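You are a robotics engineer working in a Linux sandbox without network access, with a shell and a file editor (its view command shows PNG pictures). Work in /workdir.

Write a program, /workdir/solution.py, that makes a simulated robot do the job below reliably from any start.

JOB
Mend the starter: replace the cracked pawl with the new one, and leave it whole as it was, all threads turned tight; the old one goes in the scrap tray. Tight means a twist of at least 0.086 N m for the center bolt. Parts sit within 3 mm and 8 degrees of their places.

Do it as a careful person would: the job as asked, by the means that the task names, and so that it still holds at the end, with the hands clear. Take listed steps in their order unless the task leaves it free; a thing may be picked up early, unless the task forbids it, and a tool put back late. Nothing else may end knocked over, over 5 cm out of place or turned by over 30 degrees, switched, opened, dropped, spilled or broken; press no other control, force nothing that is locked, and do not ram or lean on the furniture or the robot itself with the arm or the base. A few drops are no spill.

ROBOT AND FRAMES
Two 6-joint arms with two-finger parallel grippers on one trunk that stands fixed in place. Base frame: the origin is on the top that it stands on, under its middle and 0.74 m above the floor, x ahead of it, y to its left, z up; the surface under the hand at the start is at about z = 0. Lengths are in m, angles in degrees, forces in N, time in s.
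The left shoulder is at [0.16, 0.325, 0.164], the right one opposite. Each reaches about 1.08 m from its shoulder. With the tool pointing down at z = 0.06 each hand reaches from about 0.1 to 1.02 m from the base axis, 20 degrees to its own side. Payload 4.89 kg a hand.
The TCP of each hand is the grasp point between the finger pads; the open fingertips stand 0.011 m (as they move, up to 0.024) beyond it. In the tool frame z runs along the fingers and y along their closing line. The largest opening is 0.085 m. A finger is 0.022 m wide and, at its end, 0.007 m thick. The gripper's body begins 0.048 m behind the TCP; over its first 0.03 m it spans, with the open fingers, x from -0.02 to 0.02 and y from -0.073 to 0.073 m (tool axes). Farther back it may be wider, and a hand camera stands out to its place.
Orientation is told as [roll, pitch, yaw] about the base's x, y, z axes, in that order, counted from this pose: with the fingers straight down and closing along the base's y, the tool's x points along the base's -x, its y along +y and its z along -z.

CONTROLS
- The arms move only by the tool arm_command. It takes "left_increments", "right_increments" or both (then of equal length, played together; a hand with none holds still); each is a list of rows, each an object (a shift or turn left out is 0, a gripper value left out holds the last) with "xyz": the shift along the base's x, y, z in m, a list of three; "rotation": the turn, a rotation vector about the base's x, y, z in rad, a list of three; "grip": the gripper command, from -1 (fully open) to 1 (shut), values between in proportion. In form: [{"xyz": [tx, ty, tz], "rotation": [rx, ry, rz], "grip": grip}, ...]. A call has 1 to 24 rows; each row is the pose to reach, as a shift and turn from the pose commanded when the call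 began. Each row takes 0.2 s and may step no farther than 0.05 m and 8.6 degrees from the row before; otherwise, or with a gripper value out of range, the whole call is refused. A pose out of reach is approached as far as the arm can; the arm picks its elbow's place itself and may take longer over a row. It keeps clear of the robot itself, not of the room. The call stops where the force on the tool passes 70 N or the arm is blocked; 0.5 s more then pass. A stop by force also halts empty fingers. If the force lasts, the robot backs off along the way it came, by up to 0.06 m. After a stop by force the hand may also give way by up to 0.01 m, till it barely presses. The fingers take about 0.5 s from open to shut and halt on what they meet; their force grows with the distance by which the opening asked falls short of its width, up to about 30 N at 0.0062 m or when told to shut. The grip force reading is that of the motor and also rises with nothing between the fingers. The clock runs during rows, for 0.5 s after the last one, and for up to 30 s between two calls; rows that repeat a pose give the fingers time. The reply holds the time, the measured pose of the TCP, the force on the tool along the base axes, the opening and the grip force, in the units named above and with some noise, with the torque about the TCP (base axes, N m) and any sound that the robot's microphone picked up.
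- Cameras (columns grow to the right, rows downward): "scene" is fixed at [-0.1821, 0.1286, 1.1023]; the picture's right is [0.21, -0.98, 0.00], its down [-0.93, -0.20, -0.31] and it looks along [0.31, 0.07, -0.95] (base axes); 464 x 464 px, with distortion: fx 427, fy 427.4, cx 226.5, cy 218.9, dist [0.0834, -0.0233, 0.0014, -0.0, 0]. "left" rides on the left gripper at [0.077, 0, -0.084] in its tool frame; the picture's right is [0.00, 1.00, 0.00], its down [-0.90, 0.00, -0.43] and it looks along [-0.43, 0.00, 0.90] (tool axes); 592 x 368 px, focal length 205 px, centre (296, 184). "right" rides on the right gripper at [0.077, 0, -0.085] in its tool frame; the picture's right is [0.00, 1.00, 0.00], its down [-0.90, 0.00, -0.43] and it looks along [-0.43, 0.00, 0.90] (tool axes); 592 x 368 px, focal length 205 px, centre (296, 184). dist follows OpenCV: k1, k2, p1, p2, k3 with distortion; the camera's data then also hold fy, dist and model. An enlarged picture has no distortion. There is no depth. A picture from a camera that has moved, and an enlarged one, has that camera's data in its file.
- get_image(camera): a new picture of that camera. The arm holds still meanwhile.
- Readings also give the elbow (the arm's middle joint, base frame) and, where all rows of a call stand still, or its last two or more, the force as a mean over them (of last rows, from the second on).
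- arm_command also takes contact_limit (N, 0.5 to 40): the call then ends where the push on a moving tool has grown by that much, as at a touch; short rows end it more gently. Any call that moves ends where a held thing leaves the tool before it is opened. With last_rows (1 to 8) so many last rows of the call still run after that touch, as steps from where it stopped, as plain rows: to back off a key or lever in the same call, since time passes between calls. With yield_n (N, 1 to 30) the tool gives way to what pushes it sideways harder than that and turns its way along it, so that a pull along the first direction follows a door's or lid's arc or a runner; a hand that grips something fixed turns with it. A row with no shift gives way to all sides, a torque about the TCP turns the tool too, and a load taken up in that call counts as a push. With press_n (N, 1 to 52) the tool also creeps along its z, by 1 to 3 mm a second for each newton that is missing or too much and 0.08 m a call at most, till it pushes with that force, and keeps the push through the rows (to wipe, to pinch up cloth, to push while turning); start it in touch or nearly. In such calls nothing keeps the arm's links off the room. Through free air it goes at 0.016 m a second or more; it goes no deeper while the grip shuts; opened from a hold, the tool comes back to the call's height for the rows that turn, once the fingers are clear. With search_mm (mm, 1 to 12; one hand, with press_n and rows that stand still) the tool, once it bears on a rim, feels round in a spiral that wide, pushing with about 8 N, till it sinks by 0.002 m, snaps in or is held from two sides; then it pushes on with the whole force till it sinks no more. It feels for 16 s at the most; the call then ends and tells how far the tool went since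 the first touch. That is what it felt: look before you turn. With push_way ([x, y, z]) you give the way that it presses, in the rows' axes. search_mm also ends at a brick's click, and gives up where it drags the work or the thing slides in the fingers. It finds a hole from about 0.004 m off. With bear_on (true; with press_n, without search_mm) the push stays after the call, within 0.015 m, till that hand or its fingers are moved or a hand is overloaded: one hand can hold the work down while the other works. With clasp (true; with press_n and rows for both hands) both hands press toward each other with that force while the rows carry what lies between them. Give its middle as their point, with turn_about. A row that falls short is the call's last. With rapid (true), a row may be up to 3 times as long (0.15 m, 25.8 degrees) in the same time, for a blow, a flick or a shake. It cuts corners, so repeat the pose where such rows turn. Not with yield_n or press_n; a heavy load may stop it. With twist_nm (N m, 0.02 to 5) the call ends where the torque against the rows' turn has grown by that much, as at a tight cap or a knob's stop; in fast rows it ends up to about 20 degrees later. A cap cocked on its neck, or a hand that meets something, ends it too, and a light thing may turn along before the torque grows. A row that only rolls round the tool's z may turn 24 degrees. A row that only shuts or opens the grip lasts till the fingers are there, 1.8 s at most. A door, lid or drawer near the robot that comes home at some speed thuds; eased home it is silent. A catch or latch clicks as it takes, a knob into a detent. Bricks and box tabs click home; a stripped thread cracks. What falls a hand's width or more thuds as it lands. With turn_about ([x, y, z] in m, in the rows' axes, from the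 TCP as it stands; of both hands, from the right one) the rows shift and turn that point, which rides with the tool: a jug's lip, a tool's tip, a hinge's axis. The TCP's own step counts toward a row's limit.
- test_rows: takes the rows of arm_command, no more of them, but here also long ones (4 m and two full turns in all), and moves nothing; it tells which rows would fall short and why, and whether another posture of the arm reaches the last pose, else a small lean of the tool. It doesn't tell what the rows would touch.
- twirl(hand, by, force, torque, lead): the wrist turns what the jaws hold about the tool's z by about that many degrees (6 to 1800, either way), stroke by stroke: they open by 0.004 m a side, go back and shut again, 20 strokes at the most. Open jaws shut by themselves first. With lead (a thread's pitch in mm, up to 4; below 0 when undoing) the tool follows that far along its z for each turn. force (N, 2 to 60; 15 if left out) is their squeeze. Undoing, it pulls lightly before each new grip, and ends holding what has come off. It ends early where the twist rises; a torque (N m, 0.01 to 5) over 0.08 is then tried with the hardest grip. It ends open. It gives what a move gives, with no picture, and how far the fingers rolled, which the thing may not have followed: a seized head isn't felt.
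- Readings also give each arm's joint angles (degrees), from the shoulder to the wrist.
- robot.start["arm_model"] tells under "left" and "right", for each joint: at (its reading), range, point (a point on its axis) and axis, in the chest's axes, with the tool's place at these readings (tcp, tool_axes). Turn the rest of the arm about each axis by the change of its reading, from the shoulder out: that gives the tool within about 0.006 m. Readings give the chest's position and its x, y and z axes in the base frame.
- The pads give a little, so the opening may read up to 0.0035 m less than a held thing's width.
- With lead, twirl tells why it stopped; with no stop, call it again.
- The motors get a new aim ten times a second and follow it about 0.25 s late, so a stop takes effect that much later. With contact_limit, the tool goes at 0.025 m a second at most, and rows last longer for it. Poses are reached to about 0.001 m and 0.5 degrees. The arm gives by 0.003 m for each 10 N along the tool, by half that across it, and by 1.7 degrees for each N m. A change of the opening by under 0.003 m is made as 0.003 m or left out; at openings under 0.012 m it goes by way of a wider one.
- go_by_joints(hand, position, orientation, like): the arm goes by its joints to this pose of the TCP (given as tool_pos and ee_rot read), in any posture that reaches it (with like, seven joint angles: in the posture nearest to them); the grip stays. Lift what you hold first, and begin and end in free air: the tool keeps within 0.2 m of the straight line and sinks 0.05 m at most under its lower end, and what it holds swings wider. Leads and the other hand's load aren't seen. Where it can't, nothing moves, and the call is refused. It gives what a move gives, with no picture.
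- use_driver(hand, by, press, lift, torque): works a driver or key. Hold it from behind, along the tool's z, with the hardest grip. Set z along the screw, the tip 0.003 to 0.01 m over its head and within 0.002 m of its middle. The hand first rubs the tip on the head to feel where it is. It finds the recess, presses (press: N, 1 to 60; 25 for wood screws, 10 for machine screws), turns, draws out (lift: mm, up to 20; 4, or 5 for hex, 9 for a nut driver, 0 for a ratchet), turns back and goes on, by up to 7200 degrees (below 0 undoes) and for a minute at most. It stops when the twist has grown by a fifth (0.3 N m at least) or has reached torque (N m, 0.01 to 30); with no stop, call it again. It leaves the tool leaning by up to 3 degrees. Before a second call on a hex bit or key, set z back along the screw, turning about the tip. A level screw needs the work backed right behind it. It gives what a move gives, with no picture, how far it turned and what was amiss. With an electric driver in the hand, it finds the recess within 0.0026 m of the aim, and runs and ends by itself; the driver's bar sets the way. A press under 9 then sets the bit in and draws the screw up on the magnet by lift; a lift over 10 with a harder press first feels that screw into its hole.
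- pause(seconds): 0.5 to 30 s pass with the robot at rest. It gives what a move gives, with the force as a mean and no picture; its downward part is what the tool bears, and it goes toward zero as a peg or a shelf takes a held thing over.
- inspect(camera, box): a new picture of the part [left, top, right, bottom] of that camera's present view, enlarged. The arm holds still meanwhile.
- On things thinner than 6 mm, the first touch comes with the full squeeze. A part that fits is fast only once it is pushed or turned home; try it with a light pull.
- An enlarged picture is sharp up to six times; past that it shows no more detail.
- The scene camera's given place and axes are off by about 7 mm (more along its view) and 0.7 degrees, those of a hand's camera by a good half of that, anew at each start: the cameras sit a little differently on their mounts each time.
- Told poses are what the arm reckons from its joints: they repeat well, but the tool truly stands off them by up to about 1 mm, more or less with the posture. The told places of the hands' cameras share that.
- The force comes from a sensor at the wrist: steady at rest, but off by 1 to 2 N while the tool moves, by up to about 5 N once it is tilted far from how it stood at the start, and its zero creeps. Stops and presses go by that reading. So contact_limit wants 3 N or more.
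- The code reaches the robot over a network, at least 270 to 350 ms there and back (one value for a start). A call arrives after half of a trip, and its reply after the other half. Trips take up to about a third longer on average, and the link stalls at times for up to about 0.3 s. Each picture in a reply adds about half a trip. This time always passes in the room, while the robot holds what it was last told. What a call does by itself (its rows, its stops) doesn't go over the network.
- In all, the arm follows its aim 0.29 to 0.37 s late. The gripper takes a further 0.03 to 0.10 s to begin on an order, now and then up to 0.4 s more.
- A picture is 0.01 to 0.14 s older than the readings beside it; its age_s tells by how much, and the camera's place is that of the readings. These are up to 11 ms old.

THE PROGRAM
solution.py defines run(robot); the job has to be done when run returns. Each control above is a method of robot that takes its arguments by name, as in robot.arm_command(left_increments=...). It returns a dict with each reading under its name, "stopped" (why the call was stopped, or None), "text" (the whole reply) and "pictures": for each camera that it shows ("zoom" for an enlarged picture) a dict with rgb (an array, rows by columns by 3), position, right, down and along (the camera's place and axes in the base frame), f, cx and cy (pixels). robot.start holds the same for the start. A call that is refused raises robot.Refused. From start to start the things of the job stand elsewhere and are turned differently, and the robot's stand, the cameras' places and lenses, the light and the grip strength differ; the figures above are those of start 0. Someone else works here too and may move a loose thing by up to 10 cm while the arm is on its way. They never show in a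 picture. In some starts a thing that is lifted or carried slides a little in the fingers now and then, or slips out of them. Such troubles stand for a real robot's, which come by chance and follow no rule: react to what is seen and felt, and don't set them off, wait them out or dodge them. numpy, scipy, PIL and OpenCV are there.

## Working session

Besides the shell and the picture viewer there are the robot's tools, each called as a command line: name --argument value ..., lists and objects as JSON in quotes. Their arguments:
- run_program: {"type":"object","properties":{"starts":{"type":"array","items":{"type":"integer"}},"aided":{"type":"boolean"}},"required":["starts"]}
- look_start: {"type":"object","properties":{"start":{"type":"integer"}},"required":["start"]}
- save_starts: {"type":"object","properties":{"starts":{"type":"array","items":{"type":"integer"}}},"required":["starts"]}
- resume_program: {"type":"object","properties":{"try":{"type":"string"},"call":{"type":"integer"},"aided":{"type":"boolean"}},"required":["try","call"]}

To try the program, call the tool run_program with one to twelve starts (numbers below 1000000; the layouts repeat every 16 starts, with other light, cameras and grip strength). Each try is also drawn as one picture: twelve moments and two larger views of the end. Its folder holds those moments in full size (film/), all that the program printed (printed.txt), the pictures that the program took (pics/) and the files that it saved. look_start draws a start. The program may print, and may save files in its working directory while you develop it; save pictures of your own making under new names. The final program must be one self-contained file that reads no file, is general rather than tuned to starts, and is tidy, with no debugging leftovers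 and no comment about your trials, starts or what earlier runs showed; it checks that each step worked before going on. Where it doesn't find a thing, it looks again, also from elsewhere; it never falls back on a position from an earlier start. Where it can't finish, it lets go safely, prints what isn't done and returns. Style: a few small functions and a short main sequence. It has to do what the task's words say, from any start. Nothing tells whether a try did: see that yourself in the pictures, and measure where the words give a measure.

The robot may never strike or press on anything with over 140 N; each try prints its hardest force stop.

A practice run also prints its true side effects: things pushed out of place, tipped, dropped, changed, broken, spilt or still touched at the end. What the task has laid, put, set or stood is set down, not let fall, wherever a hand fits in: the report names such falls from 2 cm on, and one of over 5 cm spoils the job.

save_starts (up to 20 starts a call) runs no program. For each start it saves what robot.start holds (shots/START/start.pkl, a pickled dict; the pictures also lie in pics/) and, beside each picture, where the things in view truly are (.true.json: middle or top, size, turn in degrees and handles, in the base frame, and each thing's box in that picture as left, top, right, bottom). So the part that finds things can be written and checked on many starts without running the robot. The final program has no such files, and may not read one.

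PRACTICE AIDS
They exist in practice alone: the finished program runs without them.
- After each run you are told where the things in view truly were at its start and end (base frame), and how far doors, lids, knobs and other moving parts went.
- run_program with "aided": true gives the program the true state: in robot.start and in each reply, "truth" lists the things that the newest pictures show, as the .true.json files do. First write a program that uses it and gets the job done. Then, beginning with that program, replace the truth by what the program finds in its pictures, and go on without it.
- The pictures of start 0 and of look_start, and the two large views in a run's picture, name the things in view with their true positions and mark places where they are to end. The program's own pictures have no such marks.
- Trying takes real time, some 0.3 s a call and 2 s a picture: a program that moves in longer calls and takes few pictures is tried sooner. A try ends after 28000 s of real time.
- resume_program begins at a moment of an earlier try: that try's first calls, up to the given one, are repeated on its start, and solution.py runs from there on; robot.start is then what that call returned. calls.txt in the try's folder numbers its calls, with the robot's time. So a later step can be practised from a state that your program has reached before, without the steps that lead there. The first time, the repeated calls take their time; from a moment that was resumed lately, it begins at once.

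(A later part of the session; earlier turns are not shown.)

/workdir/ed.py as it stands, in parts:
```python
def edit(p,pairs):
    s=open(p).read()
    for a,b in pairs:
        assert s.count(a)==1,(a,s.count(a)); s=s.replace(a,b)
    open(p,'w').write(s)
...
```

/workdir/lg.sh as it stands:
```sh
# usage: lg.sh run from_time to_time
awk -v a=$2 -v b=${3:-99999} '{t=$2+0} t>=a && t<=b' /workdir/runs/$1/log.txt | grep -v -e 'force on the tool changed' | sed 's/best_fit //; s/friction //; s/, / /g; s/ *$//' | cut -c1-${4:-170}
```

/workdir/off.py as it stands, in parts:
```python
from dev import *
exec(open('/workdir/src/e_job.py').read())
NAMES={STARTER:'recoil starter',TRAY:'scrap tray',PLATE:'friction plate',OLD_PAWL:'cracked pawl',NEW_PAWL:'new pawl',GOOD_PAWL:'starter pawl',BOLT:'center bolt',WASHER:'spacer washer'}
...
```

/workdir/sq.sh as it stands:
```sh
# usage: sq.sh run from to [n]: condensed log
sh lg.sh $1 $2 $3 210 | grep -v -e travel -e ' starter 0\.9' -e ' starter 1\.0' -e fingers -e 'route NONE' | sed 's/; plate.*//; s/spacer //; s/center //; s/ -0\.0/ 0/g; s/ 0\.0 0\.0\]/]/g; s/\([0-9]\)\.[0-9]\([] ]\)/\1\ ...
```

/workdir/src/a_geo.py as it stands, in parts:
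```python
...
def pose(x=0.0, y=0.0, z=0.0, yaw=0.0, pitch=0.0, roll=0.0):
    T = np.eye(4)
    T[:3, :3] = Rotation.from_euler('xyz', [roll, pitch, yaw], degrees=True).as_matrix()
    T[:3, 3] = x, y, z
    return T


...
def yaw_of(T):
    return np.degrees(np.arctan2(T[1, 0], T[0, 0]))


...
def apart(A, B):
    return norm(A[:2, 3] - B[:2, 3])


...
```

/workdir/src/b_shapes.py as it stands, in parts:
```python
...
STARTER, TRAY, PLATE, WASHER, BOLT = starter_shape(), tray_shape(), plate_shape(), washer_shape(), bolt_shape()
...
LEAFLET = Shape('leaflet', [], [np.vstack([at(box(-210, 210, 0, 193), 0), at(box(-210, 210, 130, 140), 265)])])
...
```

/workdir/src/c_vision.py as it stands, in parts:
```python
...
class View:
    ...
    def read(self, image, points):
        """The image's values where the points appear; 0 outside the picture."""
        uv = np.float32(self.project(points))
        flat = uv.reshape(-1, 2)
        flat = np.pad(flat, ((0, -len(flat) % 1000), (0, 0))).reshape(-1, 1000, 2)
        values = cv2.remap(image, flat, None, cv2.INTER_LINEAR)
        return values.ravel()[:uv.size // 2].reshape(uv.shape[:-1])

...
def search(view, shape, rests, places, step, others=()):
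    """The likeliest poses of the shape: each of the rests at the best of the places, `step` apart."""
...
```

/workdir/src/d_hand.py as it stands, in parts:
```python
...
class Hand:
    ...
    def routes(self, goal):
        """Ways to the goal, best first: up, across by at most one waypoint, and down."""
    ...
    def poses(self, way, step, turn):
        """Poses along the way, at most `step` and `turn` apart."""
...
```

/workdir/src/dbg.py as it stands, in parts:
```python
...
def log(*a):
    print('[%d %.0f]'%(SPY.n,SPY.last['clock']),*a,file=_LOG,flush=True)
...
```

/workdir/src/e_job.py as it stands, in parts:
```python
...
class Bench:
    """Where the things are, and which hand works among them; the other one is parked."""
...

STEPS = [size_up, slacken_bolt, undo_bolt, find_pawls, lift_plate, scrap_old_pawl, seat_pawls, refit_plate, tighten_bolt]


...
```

```bash
cd /workdir; python - <<'EOF'
from ed import *
edit('src/e_job.py',[("STEPS = [size_up, slacken_bolt, undo_bolt, find_pawls, lift_plate, scrap_old_pawl, seat_pawls, refit_plate, tighten_bolt]",
"STEPS = [size_up, slacken_bolt, undo_bolt, find_pawls, lift_plate, scrap_old_pawl, seat_pawls, refit_plate,\n         tighten_bolt]")])
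EOF
cat > t24.py <<'EOF'
from off import *
class R:
    start={k+s:v for k in('left','right') for s,v in (('_gripper_width',0.03),('_tool_pos',[0.054,-0.183,0.0885]),('_ee_rot',[0,0,26]))}|{'stopped':None}
b=Bench(R); h=b.hand; b.places[STARTER]=pose(0.054,-0.183); b.places[LEAFLET]=pose(-0.2,-0.2,0,81); h.held_width=0.03
w=h.routes(pose(0.16,-0.105,0.05,-108))[0]; print(w.round(3))
for T in h.poses(w[:-1],0.025,7.5): print((T[:3,3]*1000).round().tolist(),round(yaw_of(T)),round(apart(T,b.places[STARTER])*1000),end='; ')
h.pose=pose(0.16,-0.105,0.05,-108); w=h.routes(pose(0.054,-0.183,0.0885,-100))[0]; print(w.round(3))
for T in h.poses(w[:-1],0.025,7.5): print((T[:3,3]*1000).round().tolist(),round(yaw_of(T)),round(apart(T,b.places[STARTER])*1000),end='; ')
EOF
python t24.py; sh mk.sh src/e_job.py src/dbg.py
```

```text
[[  0.054  -0.183   0.088 103.829]
 [  0.054  -0.183   0.088 103.829]
 [  0.107  -0.144   0.064  30.317]
 [  0.16   -0.105   0.064 -43.194]
 [  0.16   -0.105   0.05  -43.194]]
[60.0, -179.0, 88.0] 19 7; [66.0, -174.0, 88.0] 11 14; [72.0, -170.0, 88.0] 4 22; [77.0, -166.0, 88.0] -4 29; [83.0, -161.0, 88.0] -11 36; [89.0, -157.0, 88.0] -19 44; [95.0, -153.0, 85.0] -26 51; [101.0, -148.0, 82.0] -34 58; [107.0, -144.0, 79.0] -41 66; [113.0, -140.0, 76.0] -49 73; [119.0, -135.0, 73.0] -56 80; [125.0, -131.0, 69.0] -64 88; [130.0, -127.0, 66.0] -71 95; [136.0, -122.0, 64.0] -78 102; [142.0, -118.0, 64.0] -86 110; [148.0, -114.0, 64.0] -93 117; [154.0, -109.0, 64.0] -101 124; [160.0, -105.0, 64.0] -108 132; [160.0, -105.0, 64.0] -108 132; [[  0.16   -0.105   0.05  -43.194]
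 [  0.16   -0.105   0.064 -43.194]
 [  0.107  -0.144   0.064 -32.683]
 [  0.054  -0.183   0.088 -22.171]
 [  0.054  -0.183   0.088 -22.171]]
[160.0, -105.0, 64.0] -108 132; [142.0, -119.0, 64.0] -107 109; [124.0, -132.0, 70.0] -106 87; [107.0, -144.0, 79.0] -104 66; [90.0, -156.0, 88.0] -103 45; [72.0, -170.0, 88.0] -102 23; [54.0, -183.0, 88.0] -100 0; [54.0, -183.0, 88.0] -100 0; 
```

run_program --starts '[0,4,7,13,19,23,41,44,53,56,55,45]' --aided true

```text
start 0: the program ran to its end; ended at 1137 s after 557 calls; force stops 0; side effects: none; picture: runs/033_start0/film.png
truly, at the start (base frame, m): recoil starter middle [0.184, 0.173, 0.027], turned -90.0 degrees; new pawl middle [0.146, 0.001, 0.006], turned 19.0 degrees; starter pawl middle [0.193, 0.179, 0.032], turned 90.0 degrees; friction plate middle [0.168, 0.173, 0.044], turned -90.0 degrees; center bolt middle [0.168, 0.173, 0.053], turned -90.0 degrees; cracked pawl middle [0.142, 0.167, 0.032], turned -90.0 degrees; scrap top [0.051, -0.122, 0.004], turned 2.0 degrees; recoil starter leaflet middle [0.499, 0.115, 0.133], turned -81.0 degrees
truly, at the end (base frame, m): recoil starter middle [0.184, 0.172, 0.027], turned -88.0 degrees; new pawl middle [0.142, 0.164, 0.032], turned -87.0 degrees; starter pawl middle [0.193, 0.178, 0.032], turned 93.0 degrees; friction plate middle [0.168, 0.171, 0.044], turned -149.0 degrees; spacer washer middle [0.168, 0.172, 0.054], turned -147.0 degrees; center bolt middle [0.167, 0.171, 0.053], turned -24.0 degrees; cracked pawl middle [0.051, -0.12, 0.01], turned 13.0 degrees; scrap top [0.051, -0.122, 0.004], turned 2.0 degrees
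refit_plate: a part slipped out of the fingers.
The starter is mended.
end 1136.8 cpu 56

start 4: the program ran to its end; ended at 980 s after 496 calls; force stops 0; side effects: none; picture: runs/033_start4/film.png
truly, at the start (base frame, m): recoil starter middle [0.174, 0.141, 0.027], turned -108.0 degrees; new pawl middle [0.106, -0.059, 0.006], turned -10.0 degrees; friction plate middle [0.159, 0.146, 0.044], turned -108.0 degrees; scrap top [0.135, -0.22, 0.004], turned -90.0 degrees; recoil starter leaflet middle [0.445, 0.171, 0.133], turned -89.0 degrees; electrical tape roll middle [0.529, -0.03, 0.57], turned -87.0 degrees; scrap tray middle [0.135, -0.22, 0.015], turned -90.0 degrees; oil filter middle [0.529, -0.24, 0.601], turned -92.0 degrees; rust loosener spray can middle [0.529, 0.33, 0.661], turned -97.0 degrees
truly, at the end (base frame, m): recoil starter middle [0.173, 0.141, 0.027], turned -109.0 degrees; new pawl middle [0.132, 0.149, 0.032], turned -108.0 degrees; starter pawl middle [0.183, 0.143, 0.032], turned 72.0 degrees; friction plate middle [0.158, 0.146, 0.044], turned -143.0 degrees; spacer washer middle [0.158, 0.146, 0.054], turned -147.0 degrees; center bolt middle [0.157, 0.146, 0.053], turned -12.0 degrees; cracked pawl middle [0.136, -0.196, 0.01], turned -138.0 degrees; scrap top [0.135, -0.22, 0.004], turned -90.0 degrees
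The starter is mended.
end 979.5 cpu 37

start 7: the program ran to its end; ended at 3187 s after 2129 calls; force stops 0; side effects: none; picture: runs/033_start7/film.png
truly, at the start (base frame, m): recoil starter middle [0.043, -0.195, 0.027], turned 137.0 degrees; new pawl middle [0.242, -0.12, 0.006], turned -92.0 degrees; friction plate middle [0.054, -0.183, 0.044], turned 137.0 degrees; spacer washer middle [0.054, -0.183, 0.054], turned 137.0 degrees; center bolt middle [0.054, -0.183, 0.053], turned 137.0 degrees; cracked pawl middle [0.068, -0.16, 0.032], turned 137.0 degrees
truly, at the end (base frame, m): recoil starter middle [0.052, -0.197, 0.027], turned 168.0 degrees; new pawl middle [0.055, -0.155, 0.032], turned 169.0 degrees; starter pawl middle [0.056, -0.207, 0.032], turned -11.0 degrees; friction plate middle [0.153, -0.139, 0.006], turned -178.0 degrees; spacer washer middle [0.176, -0.117, 0.006], turned -162.0 degrees; center bolt middle [0.174, -0.115, 0.014], turned 15.0 degrees; cracked pawl middle [0.014, 0.146, 0.01], turned 42.0 degrees; scrap top [0.015, 0.17, 0.004], turned 90.0 degrees
refit_plate: a part slipped out of the fingers.|a part slipped out of the fingers.|the spacer washer is not to be fou|the stack came apart.|a part slipped out of the fingers.|the center bolt is not to be found
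Not done: put the friction plate, washer and bolt back; tighten the center bolt.
end 3186.3 cpu 414

start 13: the program ran to its end; ended at 908 s after 392 calls; force stops 0; side effects: none; picture: runs/033_start13/film.png
truly, at the start (base frame, m): recoil starter middle [0.053, -0.239, 0.027], turned 97.0 degrees; new pawl middle [0.209, 0.03, 0.006], turned 175.0 degrees; starter pawl middle [0.044, -0.246, 0.032], turned -83.0 degrees; friction plate middle [0.069, -0.237, 0.044], turned 97.0 degrees; spacer washer middle [0.069, -0.237, 0.054], turned 97.0 degrees; center bolt middle [0.069, -0.237, 0.053], turned 97.0 degrees; cracked pawl middle [0.094, -0.228, 0.032], turned 97.0 degrees; scrap top [0.015, 0.17, 0.004], turned 90.0 degrees
truly, at the end (base frame, m): recoil starter middle [0.055, -0.238, 0.027], turned 99.0 degrees; new pawl middle [0.095, -0.225, 0.032], turned 99.0 degrees; starter pawl middle [0.046, -0.245, 0.032], turned -81.0 degrees; friction plate middle [0.071, -0.235, 0.044], turned 31.0 degrees; spacer washer middle [0.071, -0.235, 0.054], turned 29.0 degrees; center bolt middle [0.071, -0.235, 0.053], turned 113.0 degrees; cracked pawl middle [0.015, 0.143, 0.01], turned 161.0 degrees; scrap top [0.015, 0.17, 0.004], turned 90.0 degrees
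The starter is mended.
end 907.5 cpu 35

start 19: the program ran to its end; ended at 1065 s after 504 calls; force stops 0; side effects: none; picture: runs/033_start19/film.png
truly, at the start (base frame, m): recoil starter middle [0.058, -0.179, 0.027], turned 91.0 degrees; new pawl middle [0.116, -0.036, 0.006], turned 61.0 degrees; starter pawl middle [0.049, -0.185, 0.032], turned -89.0 degrees; friction plate middle [0.074, -0.179, 0.044], turned 91.0 degrees; spacer washer middle [0.074, -0.179, 0.054], turned 91.0 degrees; center bolt middle [0.074, -0.179, 0.053], turned 91.0 degrees; cracked pawl middle [0.1, -0.173, 0.032], turned 91.0 degrees; scrap top [0.015, 0.17, 0.004], turned 90.0 degrees
truly, at the end (base frame, m): recoil starter middle [0.06, -0.179, 0.027], turned 92.0 degrees; new pawl middle [0.102, -0.172, 0.032], turned 93.0 degrees; starter pawl middle [0.051, -0.185, 0.032], turned -87.0 degrees; friction plate middle [0.076, -0.178, 0.044], turned 19.0 degrees; spacer washer middle [0.076, -0.178, 0.054], turned 17.0 degrees; center bolt middle [0.076, -0.179, 0.053], turned 163.0 degrees; cracked pawl middle [0.014, 0.143, 0.01], turned 161.0 degrees; scrap top [0.015, 0.17, 0.004], turned 90.0 degrees
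lift_plate: a part slipped out of the fingers.
The starter is mended.
end 1065.3 cpu 54

start 23: the program ran to its end; ended at 1060 s after 487 calls; force stops 0; side effects: none; picture: runs/033_start23/film.png
truly, at the start (base frame, m): recoil starter middle [0.043, -0.195, 0.027], turned 137.0 degrees; new pawl middle [0.242, -0.12, 0.006], turned -92.0 degrees; friction plate middle [0.054, -0.183, 0.044], turned 137.0 degrees; spacer washer middle [0.054, -0.183, 0.054], turned 137.0 degrees; center bolt middle [0.054, -0.183, 0.053], turned 137.0 degrees; cracked pawl middle [0.068, -0.16, 0.032], turned 137.0 degrees; scrap top [0.015, 0.17, 0.004], turned 90.0 degrees
truly, at the end (base frame, m): recoil starter middle [0.044, -0.194, 0.027], turned 137.0 degrees; new pawl middle [0.069, -0.16, 0.032], turned 137.0 degrees; starter pawl middle [0.042, -0.204, 0.032], turned -43.0 degrees; friction plate middle [0.055, -0.182, 0.044], turned 20.0 degrees; spacer washer middle [0.055, -0.182, 0.054], turned 19.0 degrees; center bolt middle [0.055, -0.182, 0.053], turned 151.0 degrees; cracked pawl middle [0.015, 0.143, 0.01], turned 161.0 degrees; scrap top [0.015, 0.17, 0.004], turned 90.0 degrees
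seat_pawls: a part slipped out of the fingers.
The starter is mended.
end 1060.0 cpu 50

start 41: the program ran to its end; ended at 1234 s after 612 calls; force stops 0; side effects: none; picture: runs/033_start41/film.png
truly, at the start (base frame, m): recoil starter middle [0.044, -0.17, 0.027], turned 109.0 degrees; new pawl middle [0.111, -0.017, 0.006], turned 89.0 degrees; starter pawl middle [0.037, -0.179, 0.032], turned -71.0 degrees; friction plate middle [0.059, -0.165, 0.044], turned 109.0 degrees; spacer washer middle [0.059, -0.165, 0.054], turned 109.0 degrees; center bolt middle [0.059, -0.165, 0.053], turned 109.0 degrees; cracked pawl middle [0.082, -0.151, 0.032], turned 109.0 degrees; scrap top [0.015, 0.17, 0.004], turned 90.0 degrees
truly, at the end (base frame, m): recoil starter middle [0.044, -0.17, 0.027], turned 109.0 degrees; new pawl middle [0.082, -0.151, 0.032], turned 109.0 degrees; starter pawl middle [0.037, -0.178, 0.032], turned -71.0 degrees; friction plate middle [0.06, -0.165, 0.044], turned 113.0 degrees; spacer washer middle [0.06, -0.165, 0.054], turned 111.0 degrees; center bolt middle [0.06, -0.165, 0.053], turned -115.0 degrees; cracked pawl middle [0.015, 0.142, 0.01], turned 161.0 degrees; scrap top [0.015, 0.17, 0.004], turned 90.0 degrees
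seat_pawls: the new pawl is not where it was.|the new pawl does not go down.
The starter is mended.
end 1233.7 cpu 68

start 44: the program ran to its end; ended at 1055 s after 557 calls; force stops 0; side effects: none; picture: runs/033_start44/film.png
truly, at the start (base frame, m): recoil starter middle [0.144, -0.146, 0.027], turned 86.0 degrees; new pawl middle [-0.009, -0.152, 0.006], turned 81.0 degrees; starter pawl middle [0.134, -0.151, 0.032], turned -94.0 degrees; friction plate middle [0.16, -0.147, 0.044], turned 86.0 degrees; spacer washer middle [0.16, -0.147, 0.054], turned 86.0 degrees; center bolt middle [0.16, -0.147, 0.053], turned 86.0 degrees; cracked pawl middle [0.187, -0.143, 0.032], turned 86.0 degrees; scrap top [0.015, 0.17, 0.004], turned 90.0 degrees
truly, at the end (base frame, m): recoil starter middle [0.145, -0.145, 0.027], turned 87.0 degrees; new pawl middle [-0.085, -0.165, 0.006], turned 94.0 degrees; starter pawl middle [0.135, -0.15, 0.032], turned -93.0 degrees; friction plate middle [0.22, -0.03, 0.006], turned 42.0 degrees; spacer washer middle [0.22, -0.03, 0.015], turned 42.0 degrees; center bolt middle [0.22, -0.03, 0.015], turned -178.0 degrees; cracked pawl middle [0.013, 0.146, 0.01], turned 42.0 degrees; scrap top [0.015, 0.17, 0.004], turned 90.0 degrees
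seat_pawls: the new pawl is not where it was.|no hand can take the new pawl.|no hand can take the new pawl.|no hand can take the new pawl.|no hand can take the new pawl.|no hand can take the new pawl.
Not done: set the new pawl on its pin; put the friction plate, washer and bolt back; tighten the center bolt.
end 1054.8 cpu 108

start 53: the program ran to its end; ended at 1218 s after 652 calls; force stops 0; side effects: none; picture: runs/033_start53/film.png
truly, at the start (base frame, m): recoil starter middle [0.068, 0.161, 0.027], turned -104.0 degrees; new pawl middle [0.02, -0.143, 0.006], turned 173.0 degrees; starter pawl middle [0.078, 0.164, 0.032], turned 76.0 degrees; friction plate middle [0.052, 0.165, 0.044], turned -104.0 degrees; spacer washer middle [0.052, 0.165, 0.054], turned -104.0 degrees; center bolt middle [0.052, 0.165, 0.053], turned -104.0 degrees; cracked pawl middle [0.025, 0.165, 0.032], turned -104.0 degrees; scrap top [0.135, -0.22, 0.004], turned -90.0 degrees; recoil starter leaflet middle [0.395, 0.01, 0.133], turned -107.0 degrees
truly, at the end (base frame, m): recoil starter middle [0.065, 0.16, 0.027], turned -103.0 degrees; new pawl middle [0.023, 0.164, 0.032], turned -104.0 degrees; starter pawl middle [0.076, 0.164, 0.032], turned 78.0 degrees; friction plate middle [0.05, 0.164, 0.044], turned -125.0 degrees; spacer washer middle [0.049, 0.164, 0.054], turned -113.0 degrees; center bolt middle [0.049, 0.164, 0.053], turned -23.0 degrees; cracked pawl middle [0.136, -0.196, 0.01], turned -137.0 degrees; scrap top [0.135, -0.22, 0.004], turned -90.0 degrees
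seat_pawls: a part slipped out of the fingers.
The starter is mended.
end 1217.4 cpu 66

start 56: the program ran to its end; ended at 1054 s after 507 calls; force stops 0; side effects: none; picture: runs/033_start56/film.png
truly, at the start (base frame, m): recoil starter middle [0.173, 0.022, 0.027], turned -84.0 degrees; new pawl middle [0.136, -0.173, 0.006], turned -123.0 degrees; friction plate middle [0.157, 0.021, 0.044], turned -84.0 degrees; center bolt middle [0.157, 0.021, 0.053], turned -84.0 degrees; cracked pawl middle [0.132, 0.013, 0.032], turned -84.0 degrees; scrap top [0.009, -0.192, 0.004], turned -89.0 degrees; recoil starter leaflet middle [0.432, 0.106, 0.133], turned -88.0 degrees
truly, at the end (base frame, m): recoil starter middle [0.174, 0.022, 0.027], turned -84.0 degrees; new pawl middle [0.133, 0.012, 0.032], turned -84.0 degrees; starter pawl middle [0.182, 0.029, 0.032], turned 96.0 degrees; friction plate middle [0.157, 0.021, 0.044], turned 52.0 degrees; spacer washer middle [0.157, 0.021, 0.054], turned 50.0 degrees; center bolt middle [0.157, 0.021, 0.053], turned 136.0 degrees; cracked pawl middle [0.01, -0.168, 0.01], turned -137.0 degrees; scrap top [0.009, -0.192, 0.004], turned -89.0 degrees
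refit_plate: a part slipped out of the fingers.
The starter is mended.
end 1053.6 cpu 48

start 55: the program ran to its end; ended at 5372 s after 4129 calls; force stops 1, the hardest at 70 N; side effects: none; picture: runs/033_start55/film.png
truly, at the start (base frame, m): recoil starter middle [0.043, -0.195, 0.027], turned 137.0 degrees; new pawl middle [0.242, -0.12, 0.006], turned -92.0 degrees; friction plate middle [0.054, -0.183, 0.044], turned 137.0 degrees; spacer washer middle [0.054, -0.183, 0.054], turned 137.0 degrees; center bolt middle [0.054, -0.183, 0.053], turned 137.0 degrees; cracked pawl middle [0.068, -0.16, 0.032], turned 137.0 degrees
truly, at the end (base frame, m): recoil starter middle [0.045, -0.196, 0.027], turned 141.0 degrees; new pawl middle [0.067, -0.16, 0.032], turned 141.0 degrees; starter pawl middle [0.043, -0.207, 0.032], turned -39.0 degrees; friction plate middle [0.176, -0.073, 0.006], turned -170.0 degrees; spacer washer middle [0.055, -0.183, 0.042], turned 180.0 degrees; center bolt middle [0.055, -0.183, 0.059], turned -35.0 degrees; cracked pawl middle [0.015, 0.143, 0.01], turned 161.0 degrees; scrap top [0.015, 0.17, 0.004], turned 90.0 degrees
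seat_pawls: a part slipped out of the fingers.
refit_plate: a part slipped out of the fingers.|the center bolt is not to be found|the center bolt is not to be found|the center bolt is not to be found|the center bolt is not to be found|the center bolt is not to be found
Not done: put the friction plate, washer and bolt back; tighten the center bolt.
end 5371.7 cpu 893

start 45: the program ran to its end; ended at 871 s after 397 calls; force stops 0; side effects: none; picture: runs/033_start45/film.png
truly, at the start (base frame, m): recoil starter middle [0.053, -0.239, 0.027], turned 97.0 degrees; new pawl middle [0.209, 0.03, 0.006], turned 175.0 degrees; friction plate middle [0.069, -0.237, 0.044], turned 97.0 degrees; spacer washer middle [0.069, -0.237, 0.054], turned 97.0 degrees; center bolt middle [0.069, -0.237, 0.053], turned 97.0 degrees; cracked pawl middle [0.094, -0.228, 0.032], turned 97.0 degrees; scrap top [0.015, 0.17, 0.004], turned 90.0 degrees
truly, at the end (base frame, m): recoil starter middle [0.057, -0.238, 0.027], turned 97.0 degrees; new pawl middle [0.098, -0.228, 0.032], turned 98.0 degrees; starter pawl middle [0.049, -0.245, 0.032], turned -82.0 degrees; friction plate middle [0.073, -0.236, 0.044], turned 26.0 degrees; spacer washer middle [0.073, -0.236, 0.054], turned 25.0 degrees; center bolt middle [0.073, -0.236, 0.053], turned 106.0 degrees; cracked pawl middle [0.015, 0.143, 0.01], turned 161.0 degrees; scrap top [0.015, 0.17, 0.004], turned 90.0 degrees
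The starter is mended.
end 871.0 cpu 36
```

```bash
cd /workdir; grep -a -n 'TROUBLE\|=====' runs/033_start44/log.txt | cut -c1-200 | head -20; echo; grep -a 'TROUBLE\|=====' runs/033_start7/log.txt | cut -c1-220 | tail -12; echo; grep -a 'TROUBLE\|=====' runs/033_start55/log.txt | cut -c1-220 | tail -10;  echo; grep -a 'TROUBLE\|=====' runs/033_start41/log.txt | cut -c1-220 | tail -6
```

```text
1:[0 0] ===== size_up
11:[40 65] ===== slacken_bolt
18:[53 90] ===== undo_bolt
40:[105 319] ===== find_pawls
43:[114 330] ===== lift_plate
59:[149 373] ===== scrap_old_pawl
77:[193 436] ===== seat_pawls
90:[236 492] TROUBLE the new pawl is not where it was bolt [220, -30, 15] y-178 t0; washer [220, -30, 15] y42 t0; plate [220, -30, 6] y42 t0; pawl [-85, -165, 6] y94 t0; pawl [13, 146, 10] y42 t0;
95:[262 536] ===== seat_pawls
114:[311 617] TROUBLE no hand can take the new pawl bolt [220, -30, 15] y-178 t0; washer [220, -30, 15] y42 t0; plate [220, -30, 6] y42 t0; pawl [-85, -165, 6] y94 t0; pawl [13, 146, 10] y42 t0;
118:[333 652] ===== seat_pawls
133:[366 714] TROUBLE no hand can take the new pawl bolt [220, -30, 15] y-178 t0; washer [220, -30, 15] y42 t0; plate [220, -30, 6] y42 t0; pawl [-85, -165, 6] y94 t0; pawl [13, 146, 10] y42 t0;
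137:[388 750] ===== seat_pawls
152:[421 812] TROUBLE no hand can take the new pawl bolt [220, -30, 15] y-178 t0; washer [220, -30, 15] y42 t0; plate [220, -30, 6] y42 t0; pawl [-85, -165, 6] y94 t0; pawl [13, 146, 10] y42 t0;
156:[443 847] ===== seat_pawls
171:[476 911] TROUBLE no hand can take the new pawl bolt [220, -30, 15] y-178 t0; washer [220, -30, 15] y42 t0; plate [220, -30, 6] y42 t0; pawl [-85, -165, 6] y94 t0; pawl [13, 146, 10] y42 t0;
175:[498 946] ===== seat_pawls
190:[531 1009] TROUBLE no hand can take the new pawl bolt [220, -30, 15] y-178 t0; washer [220, -30, 15] y42 t0; plate [220, -30, 6] y42 t0; pawl [-85, -165, 6] y94 t0; pawl [13, 146, 10] y42 t0;

[264 584] ===== refit_plate
[318 673] TROUBLE a part slipped out of the fingers bolt [93, -158, 50] y-12 t11; washer [91, -158, 50] y-158 t11; plate [88, -158, 41] y-155 t11; pawl [54, -155, 32] y167 t1; pawl [14, 146, 10] y42 t0;
[344 720] ===== refit_plate
[486 932] TROUBLE a part slipped out of the fingers bolt [100, -140, 47] y-84 t12; washer [99, -137, 47] y122 t12; plate [96, -144, 39] y126 t12; pawl [55, -155, 32] y167 t0; pawl [14, 146, 10] y42 t0;
[512 978] ===== refit_plate
[1235 1942] TROUBLE the spacer washer is not to be found bolt [191, -103, 15] y-41 t0; washer [189, -102, 15] y166 t0; plate [190, -106, 6] y170 t0; pawl [54, -155, 32] y167 t0; pawl [14, 146, 10] y42 t0;
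[1261 1988] ===== refit_plate
[1382 2162] TROUBLE the stack came apart bolt [63, -179, 61] y-54 t48; washer [59, -179, 56] y153 t16; plate [55, -181, 44] y156 t0; pawl [55, -155, 32] y169 t0; pawl [14, 146, 10] y42 t0;
[1408 2208] ===== refit_plate
[1435 2251] TROUBLE a part slipped out of the fingers bolt [177, -121, 43] y19 t1; washer [175, -119, 43] y-163 t1; plate [153, -139, 6] y-178 t0; pawl [55, -155, 32] y169 t0; pawl [14, 146, 10] y42 t0;
[1462 2301] ===== refit_plate
[2099 3130] TROUBLE the center bolt is not to be found bolt [174, -115, 14] y15 t0; washer [176, -117, 6] y-162 t11; plate [153, -139, 6] y-178 t0; pawl [55, -155, 32] y169 t0; pawl [14, 146, 10] y42 t0;

[448 832] ===== refit_plate
[1178 1712] TROUBLE the center bolt is not to be found bolt [55, -183, 59] y-35 t0; washer [55, -183, 42] y180 t0; plate [176, -73, 6] y-170 t0; pawl [67, -160, 32] y141 t0; pawl [15, 143, 10] y161 t0;
[1204 1757] ===== refit_plate
[1902 2607] TROUBLE the center bolt is not to be found bolt [55, -183, 59] y-35 t0; washer [55, -183, 42] y180 t0; plate [176, -73, 6] y-170 t0; pawl [67, -160, 32] y141 t0; pawl [15, 143, 10] y161 t0;
[1928 2652] ===== refit_plate
[2636 3522] TROUBLE the center bolt is not to be found bolt [55, -183, 59] y-35 t0; washer [55, -183, 42] y180 t0; plate [176, -73, 6] y-170 t0; pawl [67, -160, 32] y141 t0; pawl [15, 143, 10] y161 t0;
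[2662 3567] ===== refit_plate
[3364 4420] TROUBLE the center bolt is not to be found bolt [55, -183, 59] y-35 t0; washer [55, -183, 42] y180 t0; plate [176, -73, 6] y-170 t0; pawl [67, -160, 32] y141 t0; pawl [15, 143, 10] y161 t0;
[3390 4466] ===== refit_plate
[4099 5317] TROUBLE the center bolt is not to be found bolt [55, -183, 59] y-35 t0; washer [55, -183, 42] y180 t0; plate [176, -73, 6] y-170 t0; pawl [67, -160, 32] y141 t0; pawl [15, 143, 10] y161 t0;

[220 492] TROUBLE the new pawl is not where it was bolt [205, -164, 15] y-66 t0; washer [205, -165, 15] y154 t0; plate [205, -165, 6] y154 t0; pawl [36, -66, 6] y101 t0; pawl [15, 142, 10] y161 t0;
[246 540] ===== seat_pawls
[340 696] TROUBLE the new pawl does not go down bolt [205, -164, 15] y-66 t0; washer [205, -165, 15] y154 t0; plate [205, -165, 6] y154 t0; pawl [156, -59, 24] y-177 t16; pawl [15, 142, 10] y161 t0;
[372 751] ===== seat_pawls
[435 846] ===== refit_plate
[548 1004] ===== tighten_bolt
```

```bash
cd /workdir; sh lg.sh 033_start44 536 620 200 | head -24; echo; sh sq.sh 033_start55 720 1000 45
```

```text
[262 536] ===== seat_pawls
[267 545] travel left [191.5 -128.4 125.7 29.9] tw 93 crowd 0.0
[269 546] v25 starter 0.99 [161.1 -146.0 -0.0 86.7 0.0 -0.0] | starter [145 -145 27] y87 t0;
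[274 553] travel left [28.5 -151.8 125.4 0.0] tw 80 crowd 0.0
[276 555] v26 new pawl 0.74 [33.6 -142.8 34.8 -89.6 -6.7 -90.1] | pawl [-85 -165 6] y94 t0;
[281 564] travel left [-6.4 -187.4 125.0 -89.8] tw -6 crowd 0.3
[283 565] v27 new pawl 0.76 [42.8 -128.8 8.8 87.2 -6.7 -90.4] | pawl [-85 -165 6] y94 t0;
[287 565] route NONE left [-41.3 -152.1 125.0 180.0]
[291 565] route NONE left [-36.7 -134.6 125.0 150.0]
[295 565] route NONE left [-23.8 -121.8 125.0 120.0]
[299 583] travel left [270.1 859.6 330.0 89.8] tw 10 crowd 0.0
[305 596] travel right [-40.9 -152.4 124.6 -179.7] tw 97 crowd 0.0
[307 598] v28 new pawl 0.95 [44.0 -127.5 8.8 86.6 -6.7 -90.4] | pawl [-85 -165 6] y94 t0;
[307 598] v29 new pawl 0.84 [42.6 -143.0 8.5 -91.3 -6.8 -89.3] | pawl [-85 -165 6] y94 t0;
[307 598] v30 new pawl 0.91 [45.2 -128.2 -1.9 89.8 -10.7 -111.5] | pawl [-85 -165 6] y94 t0;
[311 617] travel right [269.7 -860.3 329.9 -89.9] tw -10 crowd 0.0
[311 617] plan new pawl () {'tip': True} None
[311 617] plan new pawl () {} None
[311 617] plan new pawl () {'anyhow': True} None
[311 617] TROUBLE no hand can take the new pawl bolt [220 -30 15] y-178 t0; washer [220 -30 15] y42 t0; plate [220 -30 6] y42 t0; pawl [-85 -165 6] y94 t0; pawl [13 146 10] y42 t0;

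[729] v46 plate 0.99 [175 -75 -0 0 0 -0] | plate [175 -75 6] y-174 t0;
[736] feel left 0 at [175 -75 28 0 0 0]
[738] jaws 29 gf 26.9
[742] feel left 0 at [174 -75 37 0 0 0]
[743] jaws 20 gf 27.0
[746] feel left 0 at [174 -75 46 0 -0 -0]
[748] jaws 14 gf 26.5
[757] feel left 0 at [175 -75 28 -89 0 0]
[759] jaws 29 gf 26.7
[763] feel left 0 at [175 -75 37 -89 0 0]
[764] jaws 20 gf 27.0
[767] feel left 0 at [175 -75 47 -89 0 0]
[769] jaws 13 gf 26.4
[775] feel left 0 at [175 -75 28 -89 -0 -0]
[777] jaws 29 gf 27.2
[779]    stop: stopped in row 5 (left hand): the force on the tool passed its limit at 70 N (the readings are from after the stop); the commanded
[779] feel left 17 at [175 -75 32 -89 -0 -0]
[788] feel left 42 at [55 -183 62 -99 -0 0]
[832] ===== refit_plate
[846] v48 plate 0.16 [60 -185 34 -9 0 -0] | plate [176 -73 6] y-170 t0;
[852] v49 plate 0.39 [75 -150 33 158 0 15]
[861] v50 plate 0.40 [42 -218 25 0 -0 0]
[870] v51 plate 0.41 [34 -215 33 -41 0 15]
[870] v52 plate 0.43 [79 -154 33 158 0 15]
[870] v53 plate 0.42 [74 -149 30 120 5 16]
[882] v54 plate 0.98 [175 -73 -0 0 0 0]
[884] v55 bolt 0.29 [181 -67 20 -19 0 0] | bolt [55 -183 59] y-35 t0;
[884] v56 washer 0.30 [180 -70 15 1 0 0] | washer [55 -183 42] y180 t0;
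[910] v57 bolt 0.36 [194 -83 8 -128 0 179] | bolt [55 -183 59] y-35 t0; (3s)
[910] v58 bolt 0.44 [175 -73 33 38 3 -3]
[982] v60 bolt 0.30 [14 -288 35 120 0 -180] | bolt [55 -183 59] y-35 t0;
[982] v61 bolt 0.37 [14 -288 36 131 5 174]
```

View /workdir/runs/033_start44/film.png

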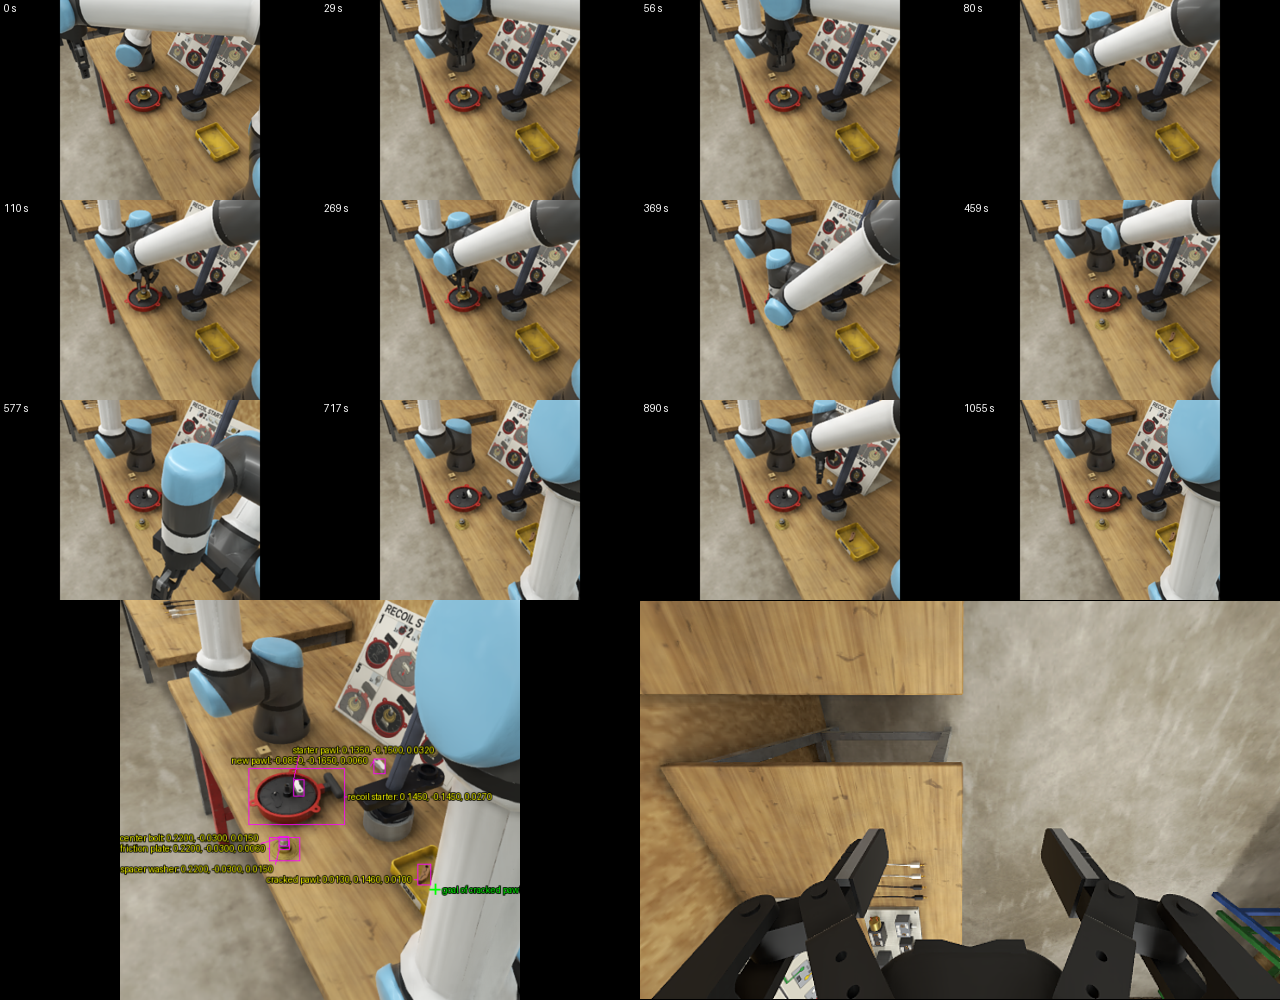

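```bash
cd /workdir; sh lg.sh 033_start55 774 800 330; echo; sh lg.sh 033_start7 640 680 260 | tail -7; echo;  sh sq.sh 033_start7 720 1110 44
```

```text
[417 775] feel left 0.4 at [175.1 -75.5 28.6 -89.1 -0.2 -0.2] F [-0.6 0.3 0.2]
[418 777] jaws 29.6 gf 27.2
[419 779]    stop: stopped in row 5 (left hand): the force on the tool passed its limit at 70 N (the readings are from after the stop); the commanded
[419 779] feel left 17.8 at [175.0 -75.6 32.4 -89.2 -0.2 -0.2] F [-0.3 1.1 0.2]
[421 783] TROUBLE a part slipped out of the fingers bolt [56 -182 68] y-36 t0; washer [55 -182 68] y180 t0; plate [176 -73 6] y-170 t0; pawl [67 -160 32] y141 t0; pawl [15 143 10] y161 t0;
[423 788] feel left 42.6 at [55.2 -183.8 62.6 -99.5 -0.2 0.0] F [-0.5 0.6 0.4]

[309 656] feel left 0.4 at [159.9 -104.7 47.0 -119.7 0.2 0.0] F [-0.2 -0.6 0.7]
[310 658] jaws 13.1 gf 35.8
[314 665] feel left 0.4 at [160.1 -105.1 27.7 -119.7 0.2 0.0] F [-0.4 -0.2 1.4]
[315 667] jaws 30.1 gf 35.4
[316 670] feel left 0.4 at [160.1 -105.1 50.4 -119.7 0.1 0.0] F [0.4 -0.4 -0.6]
[318 673]    stop: stopped in row 8 (left hand): the held thing left the tool; the commanded pose is now the measured one
[318 673] TROUBLE a part slipped out of the fingers bolt [93 -158 50] y-12 t11; washer [91 -158 50] y-158 t11; plate [88 -158 41] y-155 t11; pawl [54 -155 32] y167 t1; pawl [14 146 10] y42 t0;

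[720] ===== refit_plate
[734] v34 plate 0.38 [60 -174 59 -12 0 -0] | plate [88 -158 41] y-155 t11;
[741] v35 plate 0.78 [87 -157 33 84 0 14]
[750] v36 plate 0.78 [87 -158 33 111 -0 14]
[759] v37 plate 0.86 [86 -157 33 87 0 14]
[759] v38 plate 0.88 [87 -157 33 106 -0 14]
[759] v39 plate 0.93 [87 -157 35 51 8 8]
[759] plan plate () {} ([92 -157 63 -98 -3 -11] [160 -90 28 -173])
[779] feel left 0 at [93 -157 62 -98 -3 -11]
[780] jaws 30 gf 35.5
[783] feel left 0 at [92 -157 85 -98 -3 -11]
[796] feel left 2 at [160 -89 28 -173 0 -0]
[800] v40 plate 0.92 [160 -89 -0 -23 0 0] | plate [161 -90 6] y130 t0;
[802] v41 bolt 0.95 [161 -93 20 -27 -0 -0] | bolt [161 -94 15] y-86 t0;
[802] v42 washer 0.98 [160 -90 15 -23 -0 0] | washer [161 -91 15] y127 t0;
[827] v45 new pawl 0.96 [54 -152 32 155 0 -0] | pawl [55 -155 32] y167 t0;
[846] v48 sound pawl 0.99 [54 -209 32 -23 0 0] | pawl [55 -208 32] y-12 t0;
[864] v50 plate 0.90 [160 -90 -0 0 -0 0] | plate [161 -90 6] y130 t0;
[864] plan plate () {} ([160 -90 28 -89] [54 -180 66 -102 0 0])
[877] v51 plate 0.92 [160 -90 -0 0 -0 -0]
[885] feel left 0 at [160 -90 27 0]
[887] jaws 29 gf 35.9
[890] feel left 0 at [160 -89 37 1]
[892] jaws 20 gf 35.6
[895] feel left 0 at [160 -89 46 1]
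[896] jaws 14 gf 35.9
[906] feel left 0 at [160 -89 28 -89 0 -0]
[908] jaws 29 gf 36.0
[912] feel left 0 at [160 -90 37 -89 0 0]
[914] jaws 20 gf 35.6
[917] feel left 0 at [160 -90 47 -89 0 0]
[918] jaws 13 gf 35.7
[925] feel left 0 at [160 -90 27 -89 0 0]
[926] jaws 29 gf 35.7
[930] feel left 0 at [160 -89 50 -89 0 0]
[932]    stop: stopped in row 8 (left hand): the held thing left the tool; the commanded pose is now the measured one
[978] ===== refit_plate
[992] v53 plate 0.35 [54 -180 59 -12 0 -0] | plate [96 -144 39] y126 t12;
[999] v54 plate 0.89 [94 -144 33 129 0 14]
[1008] v55 plate 0.88 [94 -144 33 129 0 14]
[1017] v56 plate 0.91 [94 -144 32 125 0 14]
[1017] v57 plate 0.94 [94 -144 32 131 0 14]
[1017] v58 plate 0.96 [95 -144 32 -118 -12 -2]
[1017] plan plate () {} ([100 -139 60 -19 6 -12] [190 -105 28 26])
```

```bash
cd /workdir; sh sq.sh 033_start7 1017 1250 34 | cut -c1-150; echo ...; sh sq.sh 033_start7 1988 2165 50 | cut -c1-150
```

```text
[1017] v56 plate 0.91 [94 -144 32 125 0 14] | plate [96 -144 39] y126 t12;
[1017] v57 plate 0.94 [94 -144 32 131 0 14]
[1017] v58 plate 0.96 [95 -144 32 -118 -12 -2]
[1017] plan plate () {} ([100 -139 60 -19 6 -12] [190 -105 28 26])
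[1040] feel left 0 at [100 -140 59 -19 6 -12]
[1042] jaws 30 gf 35.6
[1045] feel left 0 at [100 -139 82 -19 6 -12]
[1058] feel left 2 at [190 -105 28 26 -0 -0]
[1062] v59 plate 0.93 [189 -105 -0 176 -0 -0] | plate [190 -106 6] y170 t0;
[1064] v60 bolt 0.90 [190 -102 19 -161 -0 0] | bolt [191 -103 15] y-41 t0;
[1064] v61 washer 0.63 [184 -103 15 175 -0 0] | washer [189 -102 15] y166 t0;
[1071] v62 plate 0.92 [190 -105 -0 1 0 -0] | plate [190 -106 6] y170 t0;
[1098] v63 washer 0.62 [190 -105 15 0 0 -0] | washer [189 -102 15] y166 t0;
[1098] v64 washer 0.64 [191 -105 23 22 3 -27]
[1175] v66 washer 0.58 [54 -300 36 -13 0 90]
[1175] v67 washer 0.74 [50 -298 24 -13 -3 95]
[1212] v68 washer 0.42 [-16 -203 29 -1 0 0]
[1212] v69 washer 0.43 [-16 -203 29 0 -1 10]
...
[1988] ===== refit_plate
[1999] v100 plate 0.92 [190 -105 -0 1 0 -0] | plate [190 -106 6] y170 t0;
[2001] v101 bolt 0.99 [190 -102 20 21 0 -0] | bolt [191 -103 15] y-41 t0;
[2001] v102 washer 0.95 [188 -102 15 0 0 -0] | washer [189 -102 15] y166 t0;
[2021] v105 new pawl 0.93 [54 -152 31 155 0 -0] | pawl [54 -155 32] y167 t0;
[2040] v108 sound pawl 0.99 [54 -209 32 -23 0 0] | pawl [55 -208 32] y-12 t0;
[2059] v110 plate 0.98 [190 -105 -0 0 0 0] | plate [190 -106 6] y170 t0;
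[2059] plan plate () {} ([190 -105 28 30] [54 -180 66 17 0 0])
[2076] v111 plate 0.97 [190 -105 -0 0 0 0]
[2084] feel left 0 at [190 -106 28 -59 -0 0]
[2085] jaws 29 gf 35.6
[2089] feel left 0 at [189 -105 37 -59 -0 0]
[2090] jaws 20 gf 35.3
[2094] feel left 0 at [190 -105 46 -59 -0 0]
[2095] jaws 14 gf 35.3
[2104] feel left 0 at [189 -105 28 30 0 0]
[2106] jaws 29 gf 35.9
[2109] feel left 0 at [189 -105 37 30 0 0]
[2111] jaws 20 gf 35.8
[2114] feel left 0 at [190 -105 47 30 -0 0]
[2116] jaws 13 gf 36.1
[2122] feel left 0 at [190 -105 28 30 -0 0]
[2123] jaws 29 gf 36.1
[2127] feel left 0 at [190 -104 49 30 -0 0]
[2135] v113 plate 0.96 [54 -180 60 -12 -0 0] | plate [55 -181 66] y155 t0;
[2146] feel left 7 at [55 -181 72 17]
[2151] v115 plate 0.91 [54 -180 60 -12 -0 0] | plate [55 -181 66] y155 t1;
[2157] feel left 2 at [55 -180 67 18 0 0]
[2161] v116 plate 0.96 [54 -180 38 -11 -0 0] | plate [55 -181 44] y156 t0;
[2162] v117 bolt 0.71 [51 -181 64 -40 -0 0] | bolt [63 -179 61] y-54 t48;
[2162] v118 washer 0.64 [60 -178 54 -12 -0 0] | washer [59 -179 56] y153 t16;
[2162] TROUBLE the stack came apart bolt [63 -179 61] y-54 t48; washer [59 -179 56] y153 t16
```

```bash
cd /workdir; cat > t25.py <<'EOF'
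import re,glob,numpy as np
for r in sorted(glob.glob('runs/028_*')+glob.glob('runs/031_*')+glob.glob('runs/033_*')):
    L=open(r+'/log.txt',errors='ignore').read().split('\n'); out=[]; last=None; S=None
    for i,l in enumerate(L):
        m=re.search(r'best_fit v\d+ (starter|friction plate|new pawl) (\d\.\d\d) \[([^\]]*)\]',l)
        if m:
            v=[float(x) for x in m[3].split(',')]
            if m[1]=='starter': S=v
            else: last=(m[1],v,float(m[2]),i)
        m=re.search(r'feel left ([\d.]+) at \[([^\]]*)\] F \[([^\]]*)\]',l)
        if m and last and S and i-last[3]<4 and last[1][2]>45 and last[0]=='friction plate':
            h=[float(x) for x in m[2].split(',')]; F=[float(x) for x in m[3].split(',')]
            if np.hypot(h[0]-S[0],h[1]-S[1])<5: out.append('%s(%.1f,%.1f|%.0f,%.0f,%.0f)'%(m[1],h[0]-S[0],h[1]-S[1],*F)); last=None
    if out: print(r[5:].replace('_start','_'),' '.join(out))
EOF
python t25.py
```

```text
028_33 7.6(-0.3,-0.1|-0,1,-2) 2.0(0.3,0.2|-2,1,1)
028_34 1.7(0.3,-0.3|-1,0,0)
028_35 2.3(-0.2,0.1|0,-0,1)
028_37 1.5(0.4,-0.3|-0,-2,4)
028_38 1.9(-0.3,0.4|-0,-1,1)
028_40 7.9(-0.6,-0.4|0,0,-3) 17.4(-0.3,0.3|-0,1,-2) 17.8(-1.6,-0.2|0,-0,0) 2.0(0.0,-0.3|0,1,-0)
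028_41 1.5(0.8,0.0|0,-0,0)
028_42 7.3(-0.1,0.5|0,-1,-2) 1.5(0.3,0.0|0,-0,1)
028_46 2.0(-0.5,-0.3|0,0,1)
028_47 7.4(-0.5,0.3|2,-1,-1) 1.8(0.4,-0.7|1,0,2)
031_48 1.7(-0.3,0.0|0,-0,0)
031_56 16.7(0.0,0.3|0,-0,-2) 14.4(0.2,0.5|1,-0,-0) 16.2(-0.6,-0.1|1,-1,-2) 65.0(0.3,0.1|0,0,-1) 8.6(-1.0,0.4|1,-0,-2) 2.8(0.0,0.3|1,-1,-0)
031_59 1.5(0.6,-0.3|0,1,-0)
033_0 1.0(0.5,0.0|-1,0,-1)
033_13 2.0(0.1,-0.2|1,-0,-0)
033_19 1.5(-0.2,0.5|0,0,-0)
033_23 1.9(0.0,-0.2|0,0,1)
033_4 1.9(0.4,-0.1|-1,0,1)
033_41 1.6(-0.1,-0.6|0,0,-0)
033_45 7.1(1.2,-0.2|0,0,-2) 1.7(0.8,0.4|1,1,2)
033_53 7.6(0.1,0.4|0,1,-3) 1.9(0.2,0.1|-1,0,-0)
033_56 1.2(0.1,0.0|0,-1,0)
033_7 7.9(0.6,-0.3|-2,-0,-0) 2.2(0.3,-0.2|-1,-1,1)
```

```bash
cd /workdir; sh sq.sh 033_start41 540 850 50 | cut -c1-160
```

```text
[540] ===== seat_pawls
[561] v25 new pawl 0.41 [62 -40 6 109] | pawl [36 -66 6] y101 t0;
[572] v26 new pawl 0.72 [79 15 8 -90 -6 -89]
[587] v27 new pawl 0.34 [114 31 8 -86 -6 -90]
[587] v28 new pawl 0.48 [63 9 8 89 -6 -89]
[587] v29 new pawl 0.48 [62 8 9 96 13 99]
[604] v30 new pawl 0.96 [37 -65 6 90 0 0]
[625] plan new pawl () {} None
[633] plan new pawl () {} None
[633] plan new pawl () {'anyhow': True} ([37 -65 24 135] [160 -60 24 -180])
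[659] v32 new pawl 0.96 [37 -65 6 90 -0 0]
[664] feel left 0 at [37 -65 24 135 0 0]
[665] jaws 14 gf 35.6
[668] feel left 1 at [37 -65 44 135 0 0]
[677] feel left 16 at [159 -59 38 -179 -0 0]
[681] feel left 15 at [159 -60 38 179 -0 0]
[684] feel left 15 at [159 -59 38 -179 0 0]
[688] feel left 15 at [159 -60 37 -179 -0 0]
[691] feel left 14 at [160 -60 37 179 -0 0]
[695] feel left 13 at [160 -59 35 -179 0 0]
[696] TROUBLE the new pawl does not go down bolt [205 -164 15] y-66 t0; washer [205 -165 15] y154 t0
[707] feel left 4 at [190 -59 24 -134 0 -0]
[751] ===== seat_pawls
[773] v34 new pawl 0.96 [185 -60 6 -145 0 0] | pawl [188 -62 6] y-134 t0;
[773] plan new pawl () {} ([185 -60 24 -55] [83 -149 50 -171])
[788] v35 new pawl 0.96 [185 -60 6 -145 -0 0]
[793] feel left 0 at [185 -60 24 -55 0 0]
[795] jaws 43 gf 35.8
[798] feel left 0 at [186 -60 45 -55 0 -0]
[810] v37 new pawl 0.92 [83 -149 53 98 0 0] | pawl [82 -150 54] y110 t0;
[822] feel left 1 at [84 -149 50 -172 0 -0]
[826] v38 new pawl 0.79 [84 -149 32 98 0 0] | pawl [82 -150 32] y109 t0;
[846] v41 sound pawl 0.96 [35 -179 32 -82 0 -0] | pawl [38 -178 32] y-71 t0;
[846] ===== refit_plate
```

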